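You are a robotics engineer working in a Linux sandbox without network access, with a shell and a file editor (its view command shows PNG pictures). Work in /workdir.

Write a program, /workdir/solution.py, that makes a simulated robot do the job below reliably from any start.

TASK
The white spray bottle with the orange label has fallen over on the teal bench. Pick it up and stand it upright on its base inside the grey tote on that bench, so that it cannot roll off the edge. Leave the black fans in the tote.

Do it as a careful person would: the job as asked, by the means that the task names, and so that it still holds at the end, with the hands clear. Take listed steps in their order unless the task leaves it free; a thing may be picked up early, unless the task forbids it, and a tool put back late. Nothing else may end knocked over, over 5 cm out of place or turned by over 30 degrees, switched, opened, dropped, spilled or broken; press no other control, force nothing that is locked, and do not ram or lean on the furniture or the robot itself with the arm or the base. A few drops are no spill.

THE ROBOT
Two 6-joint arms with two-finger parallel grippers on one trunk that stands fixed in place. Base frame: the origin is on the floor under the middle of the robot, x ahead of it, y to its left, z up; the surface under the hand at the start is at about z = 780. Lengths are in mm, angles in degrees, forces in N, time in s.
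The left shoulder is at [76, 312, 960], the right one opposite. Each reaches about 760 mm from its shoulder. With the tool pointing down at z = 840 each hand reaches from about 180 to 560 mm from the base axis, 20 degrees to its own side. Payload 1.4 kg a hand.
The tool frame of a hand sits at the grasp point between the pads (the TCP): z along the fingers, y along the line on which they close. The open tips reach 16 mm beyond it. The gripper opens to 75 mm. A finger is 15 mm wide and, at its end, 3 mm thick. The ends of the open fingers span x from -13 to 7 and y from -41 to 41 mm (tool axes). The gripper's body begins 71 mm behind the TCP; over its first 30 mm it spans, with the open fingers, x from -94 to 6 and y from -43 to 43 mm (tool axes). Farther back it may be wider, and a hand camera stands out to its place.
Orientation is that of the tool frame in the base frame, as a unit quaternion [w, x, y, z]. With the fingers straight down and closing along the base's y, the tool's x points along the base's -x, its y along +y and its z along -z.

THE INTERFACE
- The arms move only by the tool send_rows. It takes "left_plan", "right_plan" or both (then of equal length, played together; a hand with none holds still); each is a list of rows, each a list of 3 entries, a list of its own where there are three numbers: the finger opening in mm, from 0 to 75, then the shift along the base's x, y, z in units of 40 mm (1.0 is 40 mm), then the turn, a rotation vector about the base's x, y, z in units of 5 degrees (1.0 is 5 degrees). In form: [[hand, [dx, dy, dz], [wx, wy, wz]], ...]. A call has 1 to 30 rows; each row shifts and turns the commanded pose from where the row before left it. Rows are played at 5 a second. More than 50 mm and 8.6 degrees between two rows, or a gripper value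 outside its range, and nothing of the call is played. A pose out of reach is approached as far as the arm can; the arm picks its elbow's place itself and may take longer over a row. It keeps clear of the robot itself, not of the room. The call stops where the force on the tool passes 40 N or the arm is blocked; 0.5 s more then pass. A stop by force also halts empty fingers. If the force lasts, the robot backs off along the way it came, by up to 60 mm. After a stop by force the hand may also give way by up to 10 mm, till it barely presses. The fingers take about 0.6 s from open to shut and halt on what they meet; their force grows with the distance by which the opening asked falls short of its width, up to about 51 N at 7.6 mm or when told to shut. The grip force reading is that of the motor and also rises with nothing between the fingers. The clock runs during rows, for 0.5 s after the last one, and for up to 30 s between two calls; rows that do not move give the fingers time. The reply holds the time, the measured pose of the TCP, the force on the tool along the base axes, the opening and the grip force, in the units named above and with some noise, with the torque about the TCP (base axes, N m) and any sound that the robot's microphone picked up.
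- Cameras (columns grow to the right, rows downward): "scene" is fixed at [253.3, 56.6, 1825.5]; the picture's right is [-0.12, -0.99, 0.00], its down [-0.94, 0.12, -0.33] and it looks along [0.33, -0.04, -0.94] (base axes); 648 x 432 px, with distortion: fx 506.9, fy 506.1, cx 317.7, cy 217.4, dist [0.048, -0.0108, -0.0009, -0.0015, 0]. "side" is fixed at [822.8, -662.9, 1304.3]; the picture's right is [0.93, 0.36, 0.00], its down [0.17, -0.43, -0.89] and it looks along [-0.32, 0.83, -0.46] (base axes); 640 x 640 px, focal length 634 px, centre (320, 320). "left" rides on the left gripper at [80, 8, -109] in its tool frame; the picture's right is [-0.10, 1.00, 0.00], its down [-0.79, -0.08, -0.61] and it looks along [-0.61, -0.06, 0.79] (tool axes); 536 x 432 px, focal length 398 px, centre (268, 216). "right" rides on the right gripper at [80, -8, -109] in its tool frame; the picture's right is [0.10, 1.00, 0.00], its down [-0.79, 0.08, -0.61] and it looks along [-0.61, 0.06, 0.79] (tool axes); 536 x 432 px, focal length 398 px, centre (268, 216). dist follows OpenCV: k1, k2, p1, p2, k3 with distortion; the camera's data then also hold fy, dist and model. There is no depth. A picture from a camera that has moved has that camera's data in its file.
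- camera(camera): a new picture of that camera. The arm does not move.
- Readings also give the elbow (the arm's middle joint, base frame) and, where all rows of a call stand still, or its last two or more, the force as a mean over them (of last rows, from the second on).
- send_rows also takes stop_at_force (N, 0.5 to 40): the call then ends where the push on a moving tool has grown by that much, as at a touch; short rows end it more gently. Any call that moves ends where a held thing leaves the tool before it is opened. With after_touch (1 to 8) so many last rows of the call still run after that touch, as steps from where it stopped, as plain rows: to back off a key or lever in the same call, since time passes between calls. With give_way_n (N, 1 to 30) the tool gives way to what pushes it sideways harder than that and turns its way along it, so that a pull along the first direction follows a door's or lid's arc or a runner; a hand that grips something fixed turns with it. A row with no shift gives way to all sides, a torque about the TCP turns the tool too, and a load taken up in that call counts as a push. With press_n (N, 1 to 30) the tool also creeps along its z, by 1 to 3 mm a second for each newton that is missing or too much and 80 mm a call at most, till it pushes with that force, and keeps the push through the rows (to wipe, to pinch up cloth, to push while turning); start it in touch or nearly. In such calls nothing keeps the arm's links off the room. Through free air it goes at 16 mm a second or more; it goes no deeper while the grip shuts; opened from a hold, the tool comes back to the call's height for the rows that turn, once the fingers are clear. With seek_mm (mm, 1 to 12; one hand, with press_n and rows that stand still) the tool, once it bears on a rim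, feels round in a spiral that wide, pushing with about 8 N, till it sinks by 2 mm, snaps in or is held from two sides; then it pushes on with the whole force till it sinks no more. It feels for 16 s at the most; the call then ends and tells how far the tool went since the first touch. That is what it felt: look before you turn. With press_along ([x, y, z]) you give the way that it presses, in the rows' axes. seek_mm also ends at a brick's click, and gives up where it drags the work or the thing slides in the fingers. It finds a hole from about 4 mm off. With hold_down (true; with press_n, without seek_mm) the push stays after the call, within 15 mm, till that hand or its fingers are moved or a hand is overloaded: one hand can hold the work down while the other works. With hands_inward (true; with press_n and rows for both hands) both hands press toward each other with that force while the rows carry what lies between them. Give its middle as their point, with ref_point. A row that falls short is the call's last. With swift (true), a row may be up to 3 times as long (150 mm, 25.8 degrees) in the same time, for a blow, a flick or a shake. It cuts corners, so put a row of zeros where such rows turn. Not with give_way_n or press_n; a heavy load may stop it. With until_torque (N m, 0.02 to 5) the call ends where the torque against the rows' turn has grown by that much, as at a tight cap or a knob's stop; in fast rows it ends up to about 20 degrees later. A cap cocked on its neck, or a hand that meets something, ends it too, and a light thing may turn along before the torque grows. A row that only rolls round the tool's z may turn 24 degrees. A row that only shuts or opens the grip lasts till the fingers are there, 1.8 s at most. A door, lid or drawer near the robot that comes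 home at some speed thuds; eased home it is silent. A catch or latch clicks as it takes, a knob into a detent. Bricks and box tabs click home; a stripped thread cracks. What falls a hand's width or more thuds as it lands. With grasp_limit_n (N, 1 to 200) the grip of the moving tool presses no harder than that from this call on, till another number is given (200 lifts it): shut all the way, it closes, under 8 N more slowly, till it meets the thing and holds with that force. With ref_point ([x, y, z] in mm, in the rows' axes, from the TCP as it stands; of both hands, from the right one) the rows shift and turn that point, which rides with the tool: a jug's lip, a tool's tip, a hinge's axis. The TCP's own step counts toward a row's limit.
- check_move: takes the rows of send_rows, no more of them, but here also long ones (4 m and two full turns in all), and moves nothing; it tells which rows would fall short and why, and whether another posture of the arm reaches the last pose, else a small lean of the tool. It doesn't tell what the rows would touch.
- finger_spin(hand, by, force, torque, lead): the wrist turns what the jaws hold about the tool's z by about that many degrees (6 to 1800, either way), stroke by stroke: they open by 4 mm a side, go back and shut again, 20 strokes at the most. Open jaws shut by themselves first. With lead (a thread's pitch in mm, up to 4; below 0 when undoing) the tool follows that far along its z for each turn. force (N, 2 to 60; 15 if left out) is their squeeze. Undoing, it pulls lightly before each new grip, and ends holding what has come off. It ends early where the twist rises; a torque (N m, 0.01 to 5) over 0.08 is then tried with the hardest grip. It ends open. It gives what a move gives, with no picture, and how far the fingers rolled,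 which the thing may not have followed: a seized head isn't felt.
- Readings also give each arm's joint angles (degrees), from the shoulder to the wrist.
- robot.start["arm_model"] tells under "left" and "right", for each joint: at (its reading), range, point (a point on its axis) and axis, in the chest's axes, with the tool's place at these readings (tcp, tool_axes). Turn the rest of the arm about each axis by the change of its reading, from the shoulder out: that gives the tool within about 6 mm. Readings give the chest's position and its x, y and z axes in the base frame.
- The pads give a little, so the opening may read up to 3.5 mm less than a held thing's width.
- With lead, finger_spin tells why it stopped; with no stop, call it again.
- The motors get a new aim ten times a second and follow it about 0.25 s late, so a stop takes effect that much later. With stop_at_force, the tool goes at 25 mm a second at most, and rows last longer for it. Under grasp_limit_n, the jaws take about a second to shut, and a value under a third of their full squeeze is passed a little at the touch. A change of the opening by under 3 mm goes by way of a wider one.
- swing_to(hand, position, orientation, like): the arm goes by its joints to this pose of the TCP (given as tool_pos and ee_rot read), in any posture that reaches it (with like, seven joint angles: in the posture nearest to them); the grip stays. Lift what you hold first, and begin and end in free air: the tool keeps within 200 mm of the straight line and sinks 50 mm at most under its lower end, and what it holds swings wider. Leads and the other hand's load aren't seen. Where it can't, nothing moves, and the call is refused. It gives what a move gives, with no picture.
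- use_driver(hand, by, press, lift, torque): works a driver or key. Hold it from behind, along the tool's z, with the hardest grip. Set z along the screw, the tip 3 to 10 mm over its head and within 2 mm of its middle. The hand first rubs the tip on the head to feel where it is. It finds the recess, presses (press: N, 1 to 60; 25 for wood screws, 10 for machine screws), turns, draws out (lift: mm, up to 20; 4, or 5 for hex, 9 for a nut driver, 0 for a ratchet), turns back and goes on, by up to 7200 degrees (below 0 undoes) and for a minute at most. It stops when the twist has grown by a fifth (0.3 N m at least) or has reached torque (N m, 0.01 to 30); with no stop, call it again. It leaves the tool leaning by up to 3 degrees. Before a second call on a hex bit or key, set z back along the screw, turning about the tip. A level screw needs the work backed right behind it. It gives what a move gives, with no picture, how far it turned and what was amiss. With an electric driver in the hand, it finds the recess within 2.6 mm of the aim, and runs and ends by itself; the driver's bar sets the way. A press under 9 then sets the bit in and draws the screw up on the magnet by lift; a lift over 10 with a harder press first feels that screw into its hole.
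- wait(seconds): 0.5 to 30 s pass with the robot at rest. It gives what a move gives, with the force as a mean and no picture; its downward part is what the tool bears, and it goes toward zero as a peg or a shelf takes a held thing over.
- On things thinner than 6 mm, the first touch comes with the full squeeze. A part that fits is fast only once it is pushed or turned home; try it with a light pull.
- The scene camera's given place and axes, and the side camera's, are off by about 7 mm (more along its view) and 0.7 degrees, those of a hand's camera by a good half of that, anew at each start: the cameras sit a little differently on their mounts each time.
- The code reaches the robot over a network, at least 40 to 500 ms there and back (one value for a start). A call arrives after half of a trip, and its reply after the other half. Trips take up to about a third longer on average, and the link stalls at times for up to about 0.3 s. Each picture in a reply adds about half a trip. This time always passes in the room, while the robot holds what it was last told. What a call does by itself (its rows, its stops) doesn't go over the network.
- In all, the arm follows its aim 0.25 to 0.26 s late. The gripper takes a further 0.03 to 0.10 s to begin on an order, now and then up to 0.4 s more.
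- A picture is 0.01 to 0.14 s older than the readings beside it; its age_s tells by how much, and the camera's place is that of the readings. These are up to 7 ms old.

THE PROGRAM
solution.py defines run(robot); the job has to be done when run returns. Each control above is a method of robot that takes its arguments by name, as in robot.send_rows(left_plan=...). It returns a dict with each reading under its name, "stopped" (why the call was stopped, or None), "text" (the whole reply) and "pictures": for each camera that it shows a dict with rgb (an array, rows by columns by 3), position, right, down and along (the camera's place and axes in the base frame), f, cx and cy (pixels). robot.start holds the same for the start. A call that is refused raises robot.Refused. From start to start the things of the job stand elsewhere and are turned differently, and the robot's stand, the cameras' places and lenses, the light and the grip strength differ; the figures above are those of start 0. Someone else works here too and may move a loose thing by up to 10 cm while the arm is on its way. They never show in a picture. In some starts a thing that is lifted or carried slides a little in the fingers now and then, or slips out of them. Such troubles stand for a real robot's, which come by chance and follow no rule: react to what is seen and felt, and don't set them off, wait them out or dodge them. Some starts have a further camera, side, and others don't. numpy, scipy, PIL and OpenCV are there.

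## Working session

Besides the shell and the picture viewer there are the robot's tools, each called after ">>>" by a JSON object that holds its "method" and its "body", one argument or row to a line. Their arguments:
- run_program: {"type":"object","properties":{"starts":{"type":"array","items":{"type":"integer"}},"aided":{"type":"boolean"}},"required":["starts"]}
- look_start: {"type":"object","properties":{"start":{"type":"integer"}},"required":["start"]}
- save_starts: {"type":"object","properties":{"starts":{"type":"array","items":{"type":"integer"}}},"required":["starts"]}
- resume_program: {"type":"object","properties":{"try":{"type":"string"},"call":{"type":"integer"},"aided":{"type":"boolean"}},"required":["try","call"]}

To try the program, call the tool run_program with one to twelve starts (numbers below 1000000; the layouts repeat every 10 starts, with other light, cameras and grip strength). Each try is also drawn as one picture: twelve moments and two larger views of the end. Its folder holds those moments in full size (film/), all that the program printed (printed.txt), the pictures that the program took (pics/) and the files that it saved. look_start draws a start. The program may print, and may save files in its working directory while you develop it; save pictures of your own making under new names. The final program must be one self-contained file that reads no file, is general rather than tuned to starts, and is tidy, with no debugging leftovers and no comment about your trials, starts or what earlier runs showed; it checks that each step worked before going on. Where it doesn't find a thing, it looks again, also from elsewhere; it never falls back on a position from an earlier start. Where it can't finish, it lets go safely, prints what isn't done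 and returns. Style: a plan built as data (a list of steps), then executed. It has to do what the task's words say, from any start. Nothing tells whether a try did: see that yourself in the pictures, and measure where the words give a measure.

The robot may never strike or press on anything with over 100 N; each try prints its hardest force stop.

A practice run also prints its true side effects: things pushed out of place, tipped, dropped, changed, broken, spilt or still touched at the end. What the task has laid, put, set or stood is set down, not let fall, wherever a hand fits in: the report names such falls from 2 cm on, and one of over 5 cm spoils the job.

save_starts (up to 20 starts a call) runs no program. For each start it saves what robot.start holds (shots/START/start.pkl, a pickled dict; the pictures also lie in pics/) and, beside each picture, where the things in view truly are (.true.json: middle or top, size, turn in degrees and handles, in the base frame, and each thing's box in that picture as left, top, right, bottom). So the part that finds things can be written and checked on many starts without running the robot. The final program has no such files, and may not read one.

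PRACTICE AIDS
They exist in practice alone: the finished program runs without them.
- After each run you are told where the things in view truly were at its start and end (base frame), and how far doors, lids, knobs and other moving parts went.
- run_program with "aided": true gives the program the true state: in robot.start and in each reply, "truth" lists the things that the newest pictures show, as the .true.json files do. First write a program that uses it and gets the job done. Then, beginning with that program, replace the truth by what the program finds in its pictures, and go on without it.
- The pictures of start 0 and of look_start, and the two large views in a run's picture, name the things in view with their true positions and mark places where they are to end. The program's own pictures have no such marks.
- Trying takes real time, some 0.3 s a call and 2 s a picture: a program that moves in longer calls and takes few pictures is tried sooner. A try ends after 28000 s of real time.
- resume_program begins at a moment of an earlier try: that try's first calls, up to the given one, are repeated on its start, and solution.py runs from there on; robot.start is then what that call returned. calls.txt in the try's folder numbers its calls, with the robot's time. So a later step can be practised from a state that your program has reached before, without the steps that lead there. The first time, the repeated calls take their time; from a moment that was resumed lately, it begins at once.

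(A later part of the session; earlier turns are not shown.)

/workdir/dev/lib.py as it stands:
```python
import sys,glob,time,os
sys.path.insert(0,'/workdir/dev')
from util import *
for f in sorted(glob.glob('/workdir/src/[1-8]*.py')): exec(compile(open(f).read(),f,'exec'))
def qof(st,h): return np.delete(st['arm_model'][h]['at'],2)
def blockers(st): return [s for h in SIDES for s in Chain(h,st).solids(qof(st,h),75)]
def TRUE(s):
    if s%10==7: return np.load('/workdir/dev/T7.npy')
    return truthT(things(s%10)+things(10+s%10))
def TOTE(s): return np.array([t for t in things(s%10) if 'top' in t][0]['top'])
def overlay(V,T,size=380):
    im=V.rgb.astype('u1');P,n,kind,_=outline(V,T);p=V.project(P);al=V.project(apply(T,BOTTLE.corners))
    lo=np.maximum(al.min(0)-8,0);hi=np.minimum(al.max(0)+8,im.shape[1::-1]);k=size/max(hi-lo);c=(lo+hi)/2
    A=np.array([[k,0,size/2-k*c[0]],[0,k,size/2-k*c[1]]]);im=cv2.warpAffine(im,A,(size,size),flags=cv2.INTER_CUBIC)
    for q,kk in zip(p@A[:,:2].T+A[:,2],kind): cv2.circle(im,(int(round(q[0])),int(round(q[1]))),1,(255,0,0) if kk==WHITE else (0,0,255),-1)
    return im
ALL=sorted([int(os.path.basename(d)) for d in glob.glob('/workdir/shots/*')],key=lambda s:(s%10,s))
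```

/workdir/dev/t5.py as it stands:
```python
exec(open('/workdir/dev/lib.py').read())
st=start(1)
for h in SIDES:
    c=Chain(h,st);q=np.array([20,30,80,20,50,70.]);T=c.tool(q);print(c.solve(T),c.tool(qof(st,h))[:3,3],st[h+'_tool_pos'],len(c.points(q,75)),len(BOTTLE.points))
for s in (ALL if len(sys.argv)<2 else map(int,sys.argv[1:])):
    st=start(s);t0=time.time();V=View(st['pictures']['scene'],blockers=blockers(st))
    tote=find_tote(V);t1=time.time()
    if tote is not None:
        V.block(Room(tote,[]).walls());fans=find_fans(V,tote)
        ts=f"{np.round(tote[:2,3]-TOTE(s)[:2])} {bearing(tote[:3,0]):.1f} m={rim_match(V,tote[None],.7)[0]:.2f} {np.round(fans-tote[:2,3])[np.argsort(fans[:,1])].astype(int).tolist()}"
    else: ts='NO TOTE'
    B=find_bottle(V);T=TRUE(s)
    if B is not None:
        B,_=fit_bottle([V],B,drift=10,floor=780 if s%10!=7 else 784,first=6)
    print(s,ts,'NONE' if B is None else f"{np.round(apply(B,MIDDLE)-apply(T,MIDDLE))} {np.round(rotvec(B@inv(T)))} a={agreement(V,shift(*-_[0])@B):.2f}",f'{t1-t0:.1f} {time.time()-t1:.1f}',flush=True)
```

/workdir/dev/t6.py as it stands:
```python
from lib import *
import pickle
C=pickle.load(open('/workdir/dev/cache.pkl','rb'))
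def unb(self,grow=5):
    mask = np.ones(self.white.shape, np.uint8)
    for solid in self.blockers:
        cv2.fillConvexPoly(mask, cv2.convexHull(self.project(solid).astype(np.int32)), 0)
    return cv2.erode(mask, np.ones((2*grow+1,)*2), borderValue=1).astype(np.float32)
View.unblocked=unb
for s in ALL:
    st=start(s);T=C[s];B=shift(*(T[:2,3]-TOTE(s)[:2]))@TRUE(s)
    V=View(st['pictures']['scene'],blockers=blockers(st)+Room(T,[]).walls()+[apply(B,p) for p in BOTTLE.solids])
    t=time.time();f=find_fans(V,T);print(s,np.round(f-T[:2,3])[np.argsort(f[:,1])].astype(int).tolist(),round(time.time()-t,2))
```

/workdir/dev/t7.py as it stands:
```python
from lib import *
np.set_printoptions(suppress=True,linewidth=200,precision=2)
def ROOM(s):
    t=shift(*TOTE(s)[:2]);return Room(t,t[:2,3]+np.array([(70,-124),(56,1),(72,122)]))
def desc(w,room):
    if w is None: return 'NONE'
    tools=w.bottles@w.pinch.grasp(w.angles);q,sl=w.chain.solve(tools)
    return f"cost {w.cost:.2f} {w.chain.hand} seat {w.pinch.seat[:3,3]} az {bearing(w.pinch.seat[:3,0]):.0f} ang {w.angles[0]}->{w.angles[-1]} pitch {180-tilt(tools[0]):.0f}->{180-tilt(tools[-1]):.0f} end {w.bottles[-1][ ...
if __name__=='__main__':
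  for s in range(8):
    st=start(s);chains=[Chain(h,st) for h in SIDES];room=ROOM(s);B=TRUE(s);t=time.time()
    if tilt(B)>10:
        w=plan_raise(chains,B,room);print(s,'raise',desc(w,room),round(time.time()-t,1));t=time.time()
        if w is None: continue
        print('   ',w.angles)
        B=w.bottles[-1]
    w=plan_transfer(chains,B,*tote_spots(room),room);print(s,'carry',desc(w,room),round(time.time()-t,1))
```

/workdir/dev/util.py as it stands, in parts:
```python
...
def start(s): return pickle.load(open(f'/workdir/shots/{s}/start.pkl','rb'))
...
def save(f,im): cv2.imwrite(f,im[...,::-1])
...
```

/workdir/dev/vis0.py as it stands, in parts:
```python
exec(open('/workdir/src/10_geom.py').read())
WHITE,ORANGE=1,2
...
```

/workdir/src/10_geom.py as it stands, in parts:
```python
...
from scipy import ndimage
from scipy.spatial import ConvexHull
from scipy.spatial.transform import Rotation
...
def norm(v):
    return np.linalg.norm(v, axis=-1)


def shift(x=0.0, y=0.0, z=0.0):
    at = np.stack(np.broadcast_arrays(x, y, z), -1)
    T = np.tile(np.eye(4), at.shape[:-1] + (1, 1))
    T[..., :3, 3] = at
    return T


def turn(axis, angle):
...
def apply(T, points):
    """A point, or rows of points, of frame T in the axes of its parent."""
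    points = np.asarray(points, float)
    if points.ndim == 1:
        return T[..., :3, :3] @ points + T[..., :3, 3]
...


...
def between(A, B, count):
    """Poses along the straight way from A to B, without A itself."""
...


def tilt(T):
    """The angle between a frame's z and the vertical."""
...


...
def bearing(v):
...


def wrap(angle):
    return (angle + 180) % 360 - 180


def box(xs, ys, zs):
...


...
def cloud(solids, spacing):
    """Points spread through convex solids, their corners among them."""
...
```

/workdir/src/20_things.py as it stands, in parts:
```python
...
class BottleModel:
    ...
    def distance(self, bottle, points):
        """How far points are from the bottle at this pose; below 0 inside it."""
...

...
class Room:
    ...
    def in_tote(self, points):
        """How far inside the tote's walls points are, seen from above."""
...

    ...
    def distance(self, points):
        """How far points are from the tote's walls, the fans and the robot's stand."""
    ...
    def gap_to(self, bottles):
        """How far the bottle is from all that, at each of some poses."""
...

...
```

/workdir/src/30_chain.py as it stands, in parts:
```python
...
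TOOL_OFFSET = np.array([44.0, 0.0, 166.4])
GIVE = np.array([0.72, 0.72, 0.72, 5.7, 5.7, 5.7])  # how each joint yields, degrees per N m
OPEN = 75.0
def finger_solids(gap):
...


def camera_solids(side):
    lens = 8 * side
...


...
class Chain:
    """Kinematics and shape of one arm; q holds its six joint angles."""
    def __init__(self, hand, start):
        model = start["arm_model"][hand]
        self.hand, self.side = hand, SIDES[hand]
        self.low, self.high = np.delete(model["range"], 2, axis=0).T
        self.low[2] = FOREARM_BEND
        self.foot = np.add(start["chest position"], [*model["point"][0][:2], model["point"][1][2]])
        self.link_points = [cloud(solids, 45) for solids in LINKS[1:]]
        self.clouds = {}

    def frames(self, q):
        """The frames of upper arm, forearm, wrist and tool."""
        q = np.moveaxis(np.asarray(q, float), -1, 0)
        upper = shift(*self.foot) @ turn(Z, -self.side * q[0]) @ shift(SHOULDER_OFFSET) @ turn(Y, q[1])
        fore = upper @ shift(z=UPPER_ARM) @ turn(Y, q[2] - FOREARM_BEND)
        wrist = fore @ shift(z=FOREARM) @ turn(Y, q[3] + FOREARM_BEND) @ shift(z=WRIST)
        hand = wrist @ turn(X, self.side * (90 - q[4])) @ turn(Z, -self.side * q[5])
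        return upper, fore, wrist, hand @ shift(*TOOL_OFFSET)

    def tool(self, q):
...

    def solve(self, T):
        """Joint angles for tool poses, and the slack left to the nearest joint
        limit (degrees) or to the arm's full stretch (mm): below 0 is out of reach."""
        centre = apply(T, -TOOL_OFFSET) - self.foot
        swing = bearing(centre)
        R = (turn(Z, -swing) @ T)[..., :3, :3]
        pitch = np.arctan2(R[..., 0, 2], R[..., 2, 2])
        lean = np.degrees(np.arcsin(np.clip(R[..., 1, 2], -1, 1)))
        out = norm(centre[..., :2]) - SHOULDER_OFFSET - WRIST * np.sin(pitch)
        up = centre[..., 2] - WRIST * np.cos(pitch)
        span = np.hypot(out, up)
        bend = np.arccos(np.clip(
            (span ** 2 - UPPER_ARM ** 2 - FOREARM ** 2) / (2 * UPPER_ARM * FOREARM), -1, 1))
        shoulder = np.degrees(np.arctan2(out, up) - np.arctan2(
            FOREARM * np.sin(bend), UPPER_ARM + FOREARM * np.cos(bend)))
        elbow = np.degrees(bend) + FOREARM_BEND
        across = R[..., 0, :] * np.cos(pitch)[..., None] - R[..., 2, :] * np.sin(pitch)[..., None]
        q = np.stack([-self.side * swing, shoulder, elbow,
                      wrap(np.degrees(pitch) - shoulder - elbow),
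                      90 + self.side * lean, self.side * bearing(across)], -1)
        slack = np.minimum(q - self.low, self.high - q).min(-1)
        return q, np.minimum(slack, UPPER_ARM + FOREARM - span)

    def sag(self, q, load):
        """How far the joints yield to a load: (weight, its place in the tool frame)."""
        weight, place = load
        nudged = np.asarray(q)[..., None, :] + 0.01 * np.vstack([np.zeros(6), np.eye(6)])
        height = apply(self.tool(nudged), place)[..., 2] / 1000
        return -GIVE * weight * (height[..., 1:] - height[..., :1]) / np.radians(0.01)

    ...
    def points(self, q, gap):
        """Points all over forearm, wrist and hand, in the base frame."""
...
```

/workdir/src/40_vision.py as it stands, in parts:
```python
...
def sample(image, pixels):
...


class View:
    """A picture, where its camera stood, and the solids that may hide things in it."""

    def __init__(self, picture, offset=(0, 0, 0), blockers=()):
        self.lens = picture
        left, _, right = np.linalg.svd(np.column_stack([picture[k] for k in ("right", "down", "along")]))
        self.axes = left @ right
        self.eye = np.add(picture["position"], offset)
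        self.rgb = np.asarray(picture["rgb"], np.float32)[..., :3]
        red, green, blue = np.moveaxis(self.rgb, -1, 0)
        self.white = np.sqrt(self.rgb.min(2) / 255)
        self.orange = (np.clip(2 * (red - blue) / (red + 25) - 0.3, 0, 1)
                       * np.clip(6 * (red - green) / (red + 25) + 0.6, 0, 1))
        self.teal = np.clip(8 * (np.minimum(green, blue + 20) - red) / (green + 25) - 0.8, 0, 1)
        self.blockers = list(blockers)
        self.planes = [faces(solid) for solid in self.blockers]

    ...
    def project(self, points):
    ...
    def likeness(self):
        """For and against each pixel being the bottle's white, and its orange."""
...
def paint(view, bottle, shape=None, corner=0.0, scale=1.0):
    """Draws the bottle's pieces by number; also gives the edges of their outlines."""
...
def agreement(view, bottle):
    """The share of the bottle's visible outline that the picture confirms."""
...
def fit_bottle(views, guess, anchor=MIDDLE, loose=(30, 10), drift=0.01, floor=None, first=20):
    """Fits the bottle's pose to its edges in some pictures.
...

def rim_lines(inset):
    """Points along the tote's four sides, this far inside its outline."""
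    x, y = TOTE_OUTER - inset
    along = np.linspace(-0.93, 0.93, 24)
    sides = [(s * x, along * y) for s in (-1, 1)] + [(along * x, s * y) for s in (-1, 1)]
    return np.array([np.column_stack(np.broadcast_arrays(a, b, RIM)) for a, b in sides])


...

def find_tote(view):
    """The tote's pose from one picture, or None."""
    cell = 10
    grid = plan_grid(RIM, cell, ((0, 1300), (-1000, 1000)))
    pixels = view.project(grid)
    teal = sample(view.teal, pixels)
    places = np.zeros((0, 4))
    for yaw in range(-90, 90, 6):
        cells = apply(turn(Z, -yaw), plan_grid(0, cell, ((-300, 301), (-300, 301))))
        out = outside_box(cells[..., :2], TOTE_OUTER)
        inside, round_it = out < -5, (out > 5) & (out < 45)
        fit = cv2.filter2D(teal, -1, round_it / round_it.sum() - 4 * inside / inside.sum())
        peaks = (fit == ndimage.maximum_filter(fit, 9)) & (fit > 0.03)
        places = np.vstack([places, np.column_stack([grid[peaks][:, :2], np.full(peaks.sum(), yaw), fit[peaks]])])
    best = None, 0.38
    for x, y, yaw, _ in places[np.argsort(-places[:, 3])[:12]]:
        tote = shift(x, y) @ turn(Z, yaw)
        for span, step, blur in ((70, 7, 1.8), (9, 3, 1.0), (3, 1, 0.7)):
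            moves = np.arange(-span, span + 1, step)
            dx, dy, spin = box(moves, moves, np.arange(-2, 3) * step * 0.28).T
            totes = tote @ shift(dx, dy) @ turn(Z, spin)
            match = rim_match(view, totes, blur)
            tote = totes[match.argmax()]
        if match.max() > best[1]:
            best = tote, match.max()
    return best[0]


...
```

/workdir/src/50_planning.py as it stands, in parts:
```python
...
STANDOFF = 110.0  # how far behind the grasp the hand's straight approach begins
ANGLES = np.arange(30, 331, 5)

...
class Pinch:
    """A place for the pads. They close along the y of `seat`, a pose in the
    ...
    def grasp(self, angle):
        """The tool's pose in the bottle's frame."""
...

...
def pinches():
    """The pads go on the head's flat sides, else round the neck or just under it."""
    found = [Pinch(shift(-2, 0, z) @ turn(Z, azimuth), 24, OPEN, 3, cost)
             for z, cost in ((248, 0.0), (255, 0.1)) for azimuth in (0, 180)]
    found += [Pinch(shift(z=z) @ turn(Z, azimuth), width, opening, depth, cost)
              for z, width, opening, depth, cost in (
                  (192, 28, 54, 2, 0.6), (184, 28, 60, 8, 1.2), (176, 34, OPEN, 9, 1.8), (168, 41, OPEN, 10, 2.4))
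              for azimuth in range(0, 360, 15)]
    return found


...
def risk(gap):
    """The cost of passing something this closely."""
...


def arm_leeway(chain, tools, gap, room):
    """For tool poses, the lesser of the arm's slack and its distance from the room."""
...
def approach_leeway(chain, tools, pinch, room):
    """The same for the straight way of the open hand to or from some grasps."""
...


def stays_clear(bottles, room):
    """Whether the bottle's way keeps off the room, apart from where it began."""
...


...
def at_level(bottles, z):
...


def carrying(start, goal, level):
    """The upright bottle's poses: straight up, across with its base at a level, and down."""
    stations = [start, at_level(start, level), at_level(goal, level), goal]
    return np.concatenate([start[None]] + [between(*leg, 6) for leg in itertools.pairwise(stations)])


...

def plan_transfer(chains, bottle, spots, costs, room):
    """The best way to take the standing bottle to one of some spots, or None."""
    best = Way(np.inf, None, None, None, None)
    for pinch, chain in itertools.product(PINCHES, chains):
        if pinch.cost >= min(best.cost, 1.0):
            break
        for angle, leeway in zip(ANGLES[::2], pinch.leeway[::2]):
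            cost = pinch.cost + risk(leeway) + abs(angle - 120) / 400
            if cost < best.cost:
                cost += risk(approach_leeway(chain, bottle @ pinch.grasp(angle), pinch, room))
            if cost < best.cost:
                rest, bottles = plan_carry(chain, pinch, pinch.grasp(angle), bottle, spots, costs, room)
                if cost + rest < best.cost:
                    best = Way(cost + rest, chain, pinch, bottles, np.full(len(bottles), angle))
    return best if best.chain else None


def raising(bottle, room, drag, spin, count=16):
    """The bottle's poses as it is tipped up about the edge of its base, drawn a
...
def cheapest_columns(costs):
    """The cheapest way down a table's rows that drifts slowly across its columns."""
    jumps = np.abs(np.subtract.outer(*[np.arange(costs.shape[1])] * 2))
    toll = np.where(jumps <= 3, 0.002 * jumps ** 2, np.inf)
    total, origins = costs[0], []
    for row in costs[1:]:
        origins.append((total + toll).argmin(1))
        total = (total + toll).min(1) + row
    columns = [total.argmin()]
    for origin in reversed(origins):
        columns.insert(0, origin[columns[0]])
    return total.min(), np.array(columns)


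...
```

```bash
cd /workdir/dev; cat > t8.py <<'E'
from t7 import *
s=7;st=start(s);ch=Chain('left',st);room=ROOM(s);B=TRUE(s);print(B, room.gap_to(B))
for z,w,d in ((192,28,2),(184,28,8),(176,34,9),(168,41,10),(160,49,10),(152,57,10)):
  for az in (75,90,105,255,270,285):
    p=Pinch(shift(z=z)@turn(Z,az),w,75,d,0)
    tools=B@p.grasp(ANGLES);q,sl=ch.solve(tools)
    if sl.max()<0: continue
    pads=BOTTLE.distance(np.eye(4),apply(p.grasp(ANGLES),cloud(finger_solids(w+5),7))).min(-1)
    body=BOTTLE.distance(np.eye(4),apply(p.grasp(ANGLES),cloud(PALM+camera_solids(1),8))).min(-1)
    lee=arm_leeway(ch,tools,w,room)
    print(z,az,round((B@p.seat)[2,1],2),[(int(a),int(180-tilt(T)),int(x),int(l),int(b),int(pd)) for a,T,x,l,b,pd in zip(ANGLES,tools,sl,lee,body,pads) if x>-8 and b>-6])
for drag,spin in ((0,0),(0,-30),(0,30)):
    b=raising(B,room,drag,spin);print(room.gap_to(b),b[-1][:3,3])
E
python3 t8.py
```

```text
[[  0.09   0.44   0.89 633.61]
 [ -1.     0.02   0.09 169.02]
 [  0.02  -0.9    0.44 808.94]
 [  0.     0.     0.     1.  ]] -0.5282792250011425
192 75 -0.26 []
192 90 -0.02 []
192 105 0.21 []
184 75 -0.26 []
184 90 -0.02 []
184 105 0.21 []
176 75 -0.26 [(55, 62, -6, -6, 8, -2)]
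176 90 -0.02 [(50, 66, -3, -3, -2, -2)]
176 105 0.21 []
168 75 -0.26 [(50, 67, 16, -4, -4, -4), (55, 62, 1, -3, 8, -2)]
168 90 -0.02 [(50, 66, 4, 8, 2, -4)]
168 105 0.21 []
160 75 -0.26 [(50, 67, 23, -6, -4, -4), (55, 62, 9, -6, 8, -2), (60, 58, -7, -7, 20, -2)]
160 90 -0.02 [(50, 66, 11, 6, 2, -4), (55, 61, -3, -3, 14, -3)]
160 105 0.21 [(50, 67, -5, -5, -2, -4)]
152 75 -0.26 [(50, 67, 30, -7, -4, -4), (55, 62, 16, -6, 8, -3), (60, 58, 0, -5, 20, -2)]
152 90 -0.02 [(50, 66, 19, 2, 2, -4), (55, 61, 4, 3, 14, -3)]
152 105 0.21 [(50, 67, 1, 5, -2, -4)]
[-0.53  4.66  5.22  5.82  6.46  7.13  7.82  8.54  9.28 10.03 10.79 11.57 12.34 13.11 13.88 14.14] [618.98 167.51 784.  ]
[-0.53  7.04  9.66 11.34 11.09 10.76 10.35  9.88  9.35  8.79  8.19  7.57  6.24  4.94  3.68  2.51] [617.67 181.44 784.  ]
[-0.53  2.35  1.04  0.26  0.02  0.35  1.19  2.68  4.64  6.56  9.04 12.09 15.68 14.78 13.31 12.15] [627.09 156.1  784.  ]
```

```bash
cd /workdir; python3 - <<'E'
s=open('src/30_chain.py').read()
s=s.replace('''        self.clouds = {}
''','''        self.clouds = {}
        self.skew = np.eye(4)  # how the hand is seen to be turned from its readings
''')
s=s.replace("hand @ shift(*TOOL_OFFSET)\n","hand @ shift(*TOOL_OFFSET) @ self.skew\n")
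s=s.replace("        centre = apply(T, -TOOL_OFFSET) - self.foot\n","        T = T @ self.skew.T\n        centre = apply(T, -TOOL_OFFSET) - self.foot\n")
s=s.replace('''    def sag(self, q, load):
        """How far the joints yield to a load: (weight, its place in the tool frame)."""
        weight, place = load
''','''    def sag(self, q, place):
        """How far the joints yield to each newton of weight at a place in the tool frame."""
''').replace("-GIVE * weight * (height","-GIVE * (height")
open('src/30_chain.py','w').write(s)

s=open('src/10_geom.py').read()
s=s.replace("from scipy.spatial import ConvexHull","from scipy.interpolate import make_interp_spline\nfrom scipy.spatial import ConvexHull")
s=s.replace('''def wrap(angle):''','''def resampled(rows, at):
    """Rows blended linearly, at fractional row numbers."""
    return make_interp_spline(np.arange(len(rows)), rows, k=1)(at)


def wrap(angle):''')
open('src/10_geom.py','w').write(s)

s=open('src/40_vision.py').read()
s=s.replace('''    def __init__(self, picture, offset=(0, 0, 0), blockers=()):
        self.lens = picture
        left, _, right = np.linalg.svd(np.column_stack([picture[k] for k in ("right", "down", "along")]))
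        self.axes = left @ right
        self.eye = np.add(picture["position"], offset)
''','''    def __init__(self, picture, correction, blockers):
        self.lens = picture
        left, _, right = np.linalg.svd(np.column_stack([picture[k] for k in ("right", "down", "along")]))
        self.axes = correction[:3, :3] @ left @ right
        self.eye = apply(correction, picture["position"])
''')
s=s.replace('''def rim_lines(inset):''','''def refind_bottle(view, guess, anchor, span, loose):
    """The bottle's pose within `span` mm and `loose` degrees of a guess, and its agreement."""
    orange = cv2.resize(view.likeness()[1], None, fx=0.5, fy=0.5, interpolation=cv2.INTER_AREA)
    steps = np.linspace(-span, span, 2 * int(span / 8) + 1)
    moves = box(steps, steps, (-span / 2, 0, span / 2)) @ view.axes.T
    overlap = np.array([orange[BOTTLE.colour[paint(view, moved, orange.shape, 0.5, 0.5)[0]] == ORANGE].sum()
                        for moved in shift(*moves.T) @ guess])
    starts = [guess, *shift(*moves[np.argsort(-overlap)[:3]].T) @ guess]
    fits = [fit_bottle([view], start, anchor, (span, loose), first=8)[0] for start in starts]
    return max(((fit, agreement(view, fit)) for fit in fits), key=lambda pair: pair[1])


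def rim_lines(inset):''')
s=s.replace('''def find_tote(view):
    """The tote's pose from one picture, or None."""
    cell = 10''','''def tote_guesses(view):
    """Poses at which the tote would cover a gap in the teal of the bench, best first."""
    cell = 10''')
s=s.replace('''    best = None, 0.38
    for x, y, yaw, _ in places[np.argsort(-places[:, 3])[:12]]:
        tote = shift(x, y) @ turn(Z, yaw)
''','''    return [shift(x, y) @ turn(Z, yaw) for x, y, yaw, _ in places[np.argsort(-places[:, 3])[:12]]]


def find_tote(view, guesses):
    """The tote's pose near one of some guesses, or None."""
    best = None, 0.38
    for tote in guesses:
''')
s=s.replace('''    pixels = view.project(grid)
    teal = sample(view.teal, pixels)
''','''    teal = sample(view.teal, view.project(grid))
''')
open('src/40_vision.py','w').write(s)

s=open('src/50_planning.py').read()
a=s.index('def carrying(');b=s.index('def plan_transfer')
s=s[:a]+'''def hovering(chain, spots, level, lean):
    """The bottle over some spots, its head leaning toward the shoulder to spare the arm's reach."""
    heading = bearing(spots[..., :3, 3] - chain.foot)
    leaning = turn(Z, heading) @ turn(Y, -lean) @ turn(Z, bearing(spots[..., :3, 0]) - heading)
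    return shift(spots[..., 0, 3], spots[..., 1, 3], level) @ leaning


def plan_carry(chain, pinch, grasp, bottle, spots, costs, room):
    """The best way to one of some spots with a given grasp: its cost, and the
    bottle's poses at the start, lifted, over the spot and on it."""
    best = np.inf, None
    spin = np.abs(wrap(bearing(spots[:, :3, 0]) - bearing(bottle[:3, 0])))
    costs = costs + spin / 600 + norm(spots[:, :3, 3] - bottle[:3, 3]) / 3000
    crossing = (room.in_tote(spots[:, :3, 3]) > 0) != (room.in_tote(bottle[:3, 3]) > 0)
    for level, lean, extra in ((TOTE_FLOOR + 45, 0, np.where(crossing, np.inf, 0)), (RIM + 40, 0, 0.02),
                               (RIM + 45, 7, 0.1), (RIM + 30, 11, 0.4)):
        overs = hovering(chain, spots, level, lean)
        slack = np.minimum(*(chain.solve(poses @ grasp)[1] for poses in (spots, overs)))
        fixed = costs + extra
        hopes = fixed + risk(np.where(slack > 0, slack + 4, 0))
        for i in np.argsort(hopes)[:60:5]:
            if hopes[i] >= best[0]:
                break
            stations = [bottle, at_level(bottle, level), overs[i], spots[i]]
            bottles = np.concatenate([bottle[None]] + [between(*leg, 6) for leg in itertools.pairwise(stations)])
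            leeway = min(arm_leeway(chain, bottles[1:] @ grasp, pinch.width, room).min(),
                         approach_leeway(chain, spots[i] @ grasp, pinch, room))
            if fixed[i] + risk(leeway) < best[0] and stays_clear(bottles, room):
                best = fixed[i] + risk(leeway), np.array(stations)
    return best


'''+s[b:]
s=s.replace("(192, 28, 54, 2, 0.6), (184, 28, 60, 8, 1.2), (176, 34, OPEN, 9, 1.8), (168, 41, OPEN, 10, 2.4))","(192, 28, 54, 2, 0.6), (184, 30, 60, 7, 1.2), (172, 45, OPEN, 8, 1.8), (160, 57, OPEN, 8, 2.0),\n                  (152, 64, OPEN, 8, 2.4))")
s=s.replace("ANGLES = np.arange(30, 331, 5)","ANGLES = np.arange(30, 331, 2.5)").replace("zip(ANGLES[::2], pinch.leeway[::2])","zip(ANGLES[::4], pinch.leeway[::4])")
s=s.replace("np.where(jumps <= 3, 0.002 * jumps ** 2, np.inf)","np.where(jumps <= 6, 0.0005 * jumps ** 2, np.inf)")
s+='''def plan_travel(chain, start, goal, gap, distance):
    """The roomiest of a few ways between two postures, as joint angles."""
    def vias(q):
        higher, slack = chain.solve(shift(z=120) @ chain.tool(q))
        tucked = np.array([q[0], *TUCKED])
        return [[], [tucked]] + ([[higher], [higher, tucked]] if slack > 5 else [])

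    def cost(way):
        legs = [np.linspace(a, b, int(np.abs(b - a).max() / 3) + 2) for a, b in itertools.pairwise(way)]
        gaps = distance(chain.points(np.concatenate(legs), gap)).min(-1)
        return np.sum(np.exp(-gaps / 20) + 0.004 + 100 * (gaps < min(gaps[0], gaps[-1], 20) - 3))

    return min((np.array([start, *first, *last[::-1], goal])
                for first, last in itertools.product(vias(start), vias(goal))), key=cost)


'''
s=s.replace("ANGLES = np.arange(30, 331, 2.5)\n","ANGLES = np.arange(30, 331, 2.5)\nTUCKED = (-10.0, 80.0, 70.0, 90.0, 0.0)  # all joints but the first, with the hand high and near\n")
open('src/50_planning.py','w').write(s)
E
cd dev; time python3 t7.py
```

```text
0 carry cost 0.60 left seat [ -2.   0. 248.] az 0 ang 90.0->90.0 pitch 90->90 end [715.  86. 784.] yaw -30 top 945 gap 36 slack 39 lee 30 7.3
1 raise cost 0.67 left seat [ -2.   0. 248.] az 0 ang 252.5->132.5 pitch 17->48 end [453. 205. 780.] yaw -6 top 833 gap 74 slack 29 lee 18 8.8
    [252.5 247.5 237.5 227.5 215.  205.  195.  185.  177.5 170.  162.5 155.  150.  142.5 137.5 132.5]
1 carry cost 0.62 left seat [ -2.   0. 248.] az 0 ang 100.0->100.0 pitch 80->80 end [682. 129. 784.] yaw -30 top 945 gap 36 slack 31 lee 35 5.2
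2 carry cost 0.54 left seat [ -2.   0. 248.] az 0 ang 100.0->100.0 pitch 80->80 end [697. 136. 784.] yaw -30 top 945 gap 36 slack 45 lee 49 6.5
3 carry cost 0.56 left seat [ -2.   0. 248.] az 0 ang 100.0->100.0 pitch 80->80 end [682.  30. 784.] yaw -30 top 945 gap 36 slack 35 lee 39 2.9
4 raise cost 0.66 left seat [ -2.   0. 255.] az 0 ang 257.5->127.5 pitch 13->52 end [465. 198. 780.] yaw -6 top 833 gap 62 slack 34 lee 28 5.3
    [257.5 247.5 237.5 227.5 215.  205.  195.  185.  177.5 170.  162.5 155.  147.5 140.  132.5 127.5]
4 carry cost 0.55 left seat [ -2.   0. 248.] az 0 ang 100.0->100.0 pitch 80->80 end [682. 198. 784.] yaw -15 top 940 gap 34 slack 26 lee 30 2.3
5 carry cost 0.70 left seat [ -2.   0. 248.] az 0 ang 90.0->90.0 pitch 90->90 end [724.   4. 784.] yaw -15 top 945 gap 27 slack 21 lee 25 5.1
6 raise cost 0.61 left seat [ -2.   0. 255.] az 0 ang 257.5->130.0 pitch 13->50 end [510. 200. 780.] yaw -6 top 833 gap 67 slack 41 lee 28 9.7
    [257.5 247.5 237.5 227.5 217.5 207.5 197.5 187.5 180.  172.5 165.  157.5 150.  142.5 135.  130. ]
6 carry cost 0.60 left seat [ -2.   0. 248.] az 0 ang 100.0->100.0 pitch 80->80 end [732. 231. 784.] yaw -15 top 945 gap 32 slack 35 lee 39 5.7
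7 raise NONE 4.6
real	1m22.728s
user	0m57.457s
sys	0m22.285s
```

```bash
cd /workdir/dev; cat > t8.py <<'E'
from t7 import *
s=7;st=start(s);ch=Chain('left',st);room=ROOM(s);B=TRUE(s)
bottles=raising(B,room,0,0)
for z,w,d in ((172,45,8),(160,57,8),(152,64,8)):
    p=Pinch(shift(z=z)@turn(Z,90),w,75,d,0)
    m=(ANGLES>=45)&(ANGLES<=130)
    pads=BOTTLE.distance(np.eye(4),apply(p.grasp(ANGLES),cloud(finger_solids(w+5),7))).min(-1)
    print(z);print('ang ',ANGLES[m].astype(int));print('lee ',p.leeway[m].astype(int));print('pads',pads[m].astype(int))
    if z==160:
      for b in bottles: print('    ',np.clip(arm_leeway(ch,b@p.grasp(ANGLES[m]),w,room),-9,99).astype(int))
      for b in bottles[[0,-1]]: print('app ',np.clip(approach_leeway(ch,b@p.grasp(ANGLES[m]),p,room),-9,99).astype(int))
E
python3 t8.py
```

```text
172
ang  [ 45  47  50  52  55  57  60  62  65  67  70  72  75  77  80  82  85  87  90  92  95  97 100 102 105 107 110 112 115 117 120 122 125 127 130]
lee  [-14  -8  -2   6  12  18  19  19  20  20  20  18  17  17  16  14  14  13  13  10  10   8   8   8   8   4   4   4  -1  -1  -1  -1  -1  -1  -1]
pads [  2   2   2   2   2   2   2   2   4   4   4   4   4   4   5   5   5   5   4   4   4   4   4   4   4   4   4   2  -2  -4  -6  -8 -12 -12 -10]
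160
ang  [ 45  47  50  52  55  57  60  62  65  67  70  72  75  77  80  82  85  87  90  92  95  97 100 102 105 107 110 112 115 117 120 122 125 127 130]
lee  [-1 -1 -2  6 12 13 14 14 14 14 14 15 15 15 16 16 16 16 15 15 15 15 15 14 14 13 12  8  4 -1 -1 -1 -1 -1 -1]
pads [ -2  -2   2   2   2   2   2   2   2   2   2   2   2   2   3   4   4   4   2   2   2   2   2   2   2   2   2   2   2  -4  -8 -12 -12 -11 -11]
     [-1  1  1  2 -4 -9 -9 -9 -9 -9 -9 -9 -9 -9 -9 -9 -9 -9 -9 -9 -9 -9 -9 -9 -9 -9 -9 -9 -9 -9 -9 -9 -9 -9 -9]
     [ 1  3  4  6  7  8 -1 -9 -9 -9 -9 -9 -9 -9 -9 -9 -9 -9 -9 -9 -9 -9 -9 -9 -9 -9 -9 -9 -9 -9 -9 -9 -9 -9 -9]
     [ 4  6  8  9 11 12 14 14  5 -6 -9 -9 -9 -9 -9 -9 -9 -9 -9 -9 -9 -9 -9 -9 -9 -9 -9 -9 -9 -9 -9 -9 -9 -9 -9]
     [ 7  9 12 13 15 16 15 14 13 12  9 -3 -9 -9 -9 -9 -9 -9 -9 -9 -9 -9 -9 -9 -9 -9 -9 -9 -9 -9 -9 -9 -9 -9 -9]
     [ 9 12 15 15 12 10  8  6  5  4  3  5  5  4 -8 -9 -9 -9 -9 -9 -9 -9 -9 -9 -9 -9 -9 -9 -9 -9 -9 -9 -9 -9 -9]
     [10 14 13 10  7  4  2  0 -1 -3 -4 -3 -2 -3  2  9 -4 -9 -9 -9 -9 -9 -9 -9 -9 -9 -9 -9 -9 -9 -9 -9 -9 -9 -9]
     [11 13  9  5  2  0 -3 -6 -7 -7 -7 -7 -7 -6 -3  3 10 13  4 -9 -9 -9 -9 -9 -9 -9 -9 -9 -9 -9 -9 -9 -9 -9 -9]
     [11 10  5  1 -2 -5 -7 -7 -7 -7 -7 -7 -6 -7 -7 -1  5 12 18 19  9 -4 -9 -9 -9 -9 -9 -9 -9 -9 -9 -9 -9 -9 -9]
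     [ 3  1  2 -2 -6 -7 -7 -7 -7 -7 -7 -7 -6 -5 -7 -4  1  6 13 19 25 24 14  4 -9 -9 -9 -9 -9 -9 -9 -9 -9 -9 -9]
     [-4 -6 -5 -7 -7 -7 -7 -7 -7 -7 -6 -6 -7 -5 -2  0  1  3  8 14 20 26 32 30 20 10 -4 -9 -9 -9 -9 -9 -9 -9 -9]
     [-5 -2 -7 -7 -7 -7 -7 -7 -7 -5 -7 -5 -1  1  4  7  9 11 13 16 20 25 31 36 41 36 26 16  5 -8 -9 -9 -9 -9 -9]
     [-9 -9 -6 -3 -7 -7 -7 -7 -5 -7 -3  0  4  7 11 14 17 19 22 24 26 29 33 37 42 46 46 42 32 22 12 -2 -9 -9 -9]
     [-9 -9 -9 -9 -7 -4  0 -7 -7 -3  1  5  9 13 17 20 24 27 29 32 34 37 39 42 45 48 48 48 48 48 39 29 18  8 -6]
     [-9 -9 -9 -9 -9 -9 -9 -5 -1  0  5  9 14 18 22 26 30 33 37 40 42 45 47 49 50 49 49 49 49 49 49 49 46 36 25]
     [-9 -9 -9 -9 -9 -9 -9 -9 -9 -6 -2  6 10 15 20 24 29 35 40 45 48 50 51 50 50 50 50 50 50 49 49 49 49 49 49]
     [-9 -9 -9 -9 -9 -9 -9 -9 -9 -9 -9 -7 -3  5  9 14 19 24 29 34 40 44 46 47 48 49 50 50 50 49 49 49 49 49 49]
app  [-7 -7 -7 -7 -7 -9 -9 -9 -9 -9 -9 -9 -9 -9 -9 -9 -9 -9 -9 -9 -9 -9 -9 -9 -9 -9 -9 -9 -9 -9 -9 -9 -9 -9 -9]
app  [-9 -9 -9 -9 -9 -9 -9 -9 -9 -9 -9 -9 -9 -9 -9 -7  0 10 18 25 33 40 43 45 45 44 44 44 44 44 44 43 43 43 43]
152
ang  [ 45  47  50  52  55  57  60  62  65  67  70  72  75  77  80  82  85  87  90  92  95  97 100 102 105 107 110 112 115 117 120 122 125 127 130]
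lee  [-1 -1 -2  6  9 10 10 10 10 10 10 11 11 11 12 12 12 12 11 11 11 11 11 11 11 11 11  8  8 -1 -1 -1 -1 -1 -1]
pads [ -2  -2   2   2   2   2   2   2   2   2   2   2   2   2   3   3   3   3   2   2   2   2   2   2   2   2   2   2   2  -4  -8 -12 -10 -10 -10]
```

```bash
cd /workdir/dev; sed -i "s/View(st\['pictures'\]\['scene'\],blockers=/View(st['pictures']['scene'],np.eye(4),/" t5.py t6.py; cat > t9.py <<'E'
from lib import *
out=[]
cands=[]
for s in ALL:
    st=start(s)
    for h in SIDES:
        ch=Chain(h,st);T=ch.tool(qof(st,h));V=View(st['pictures']['side'],np.eye(4),[])
        p=V.project(apply(T,[0,0,-50.]))
        if (p>70).all() and (p<570).all():
            d=T[:3,3]-V.eye;cands.append((abs(d@T[:3,0])/norm(d),norm(d),s,h))
cands.sort(key=lambda c:-c[0]+c[1]/3000)
print(cands[:5],cands[-3:])
for c in cands[:3]:
    _,_,s,h=c;st=start(s);ch=Chain(h,st);T=ch.tool(qof(st,h));V=View(st['pictures']['side'],np.eye(4),[])
    c0=V.project(apply(T,[-20,0,-50.]));k=340/(200*634/c[1]);A=np.array([[k,0,170-k*c0[0]],[0,k,170-k*c0[1]]])
    im=cv2.warpAffine(np.clip(V.rgb*1.8,0,255).astype('u1'),A,(340,340),flags=cv2.INTER_CUBIC);im2=im.copy()
    for so in PALM[:1]+finger_solids(75)+camera_solids(ch.side):
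        p=V.project(apply(T,so))@A[:,:2].T+A[:,2];cv2.polylines(im2,[cv2.convexHull(p.astype('i4'))],True,(255,0,0),1)
    out.append(np.vstack([im,im2]))
save('/tmp/m.png',np.hstack(out))
E
python3 t9.py
```

```text
[(np.float64(0.932970732261632), np.float64(987.6276300522765), 35, 'left'), (np.float64(0.9198244013183654), np.float64(1011.2627197327142), 26, 'left'), (np.float64(0.903957375629094), np.float64(998.3727340597933), 20, 'left'), (np.float64(0.9005801616683119), np.float64(1035.6976981830217), 106, 'left'), (np.float64(0.8487342672564738), np.float64(959.6144575355435), 2, 'left')] [(np.float64(0.17312649001513022), np.float64(1801.8030114227477), 47, 'right'), (np.float64(0.019017516108139405), np.float64(1357.0484135570905), 104, 'left'), (np.float64(0.11400520945871755), np.float64(1731.7899921743347), 34, 'right')]
```

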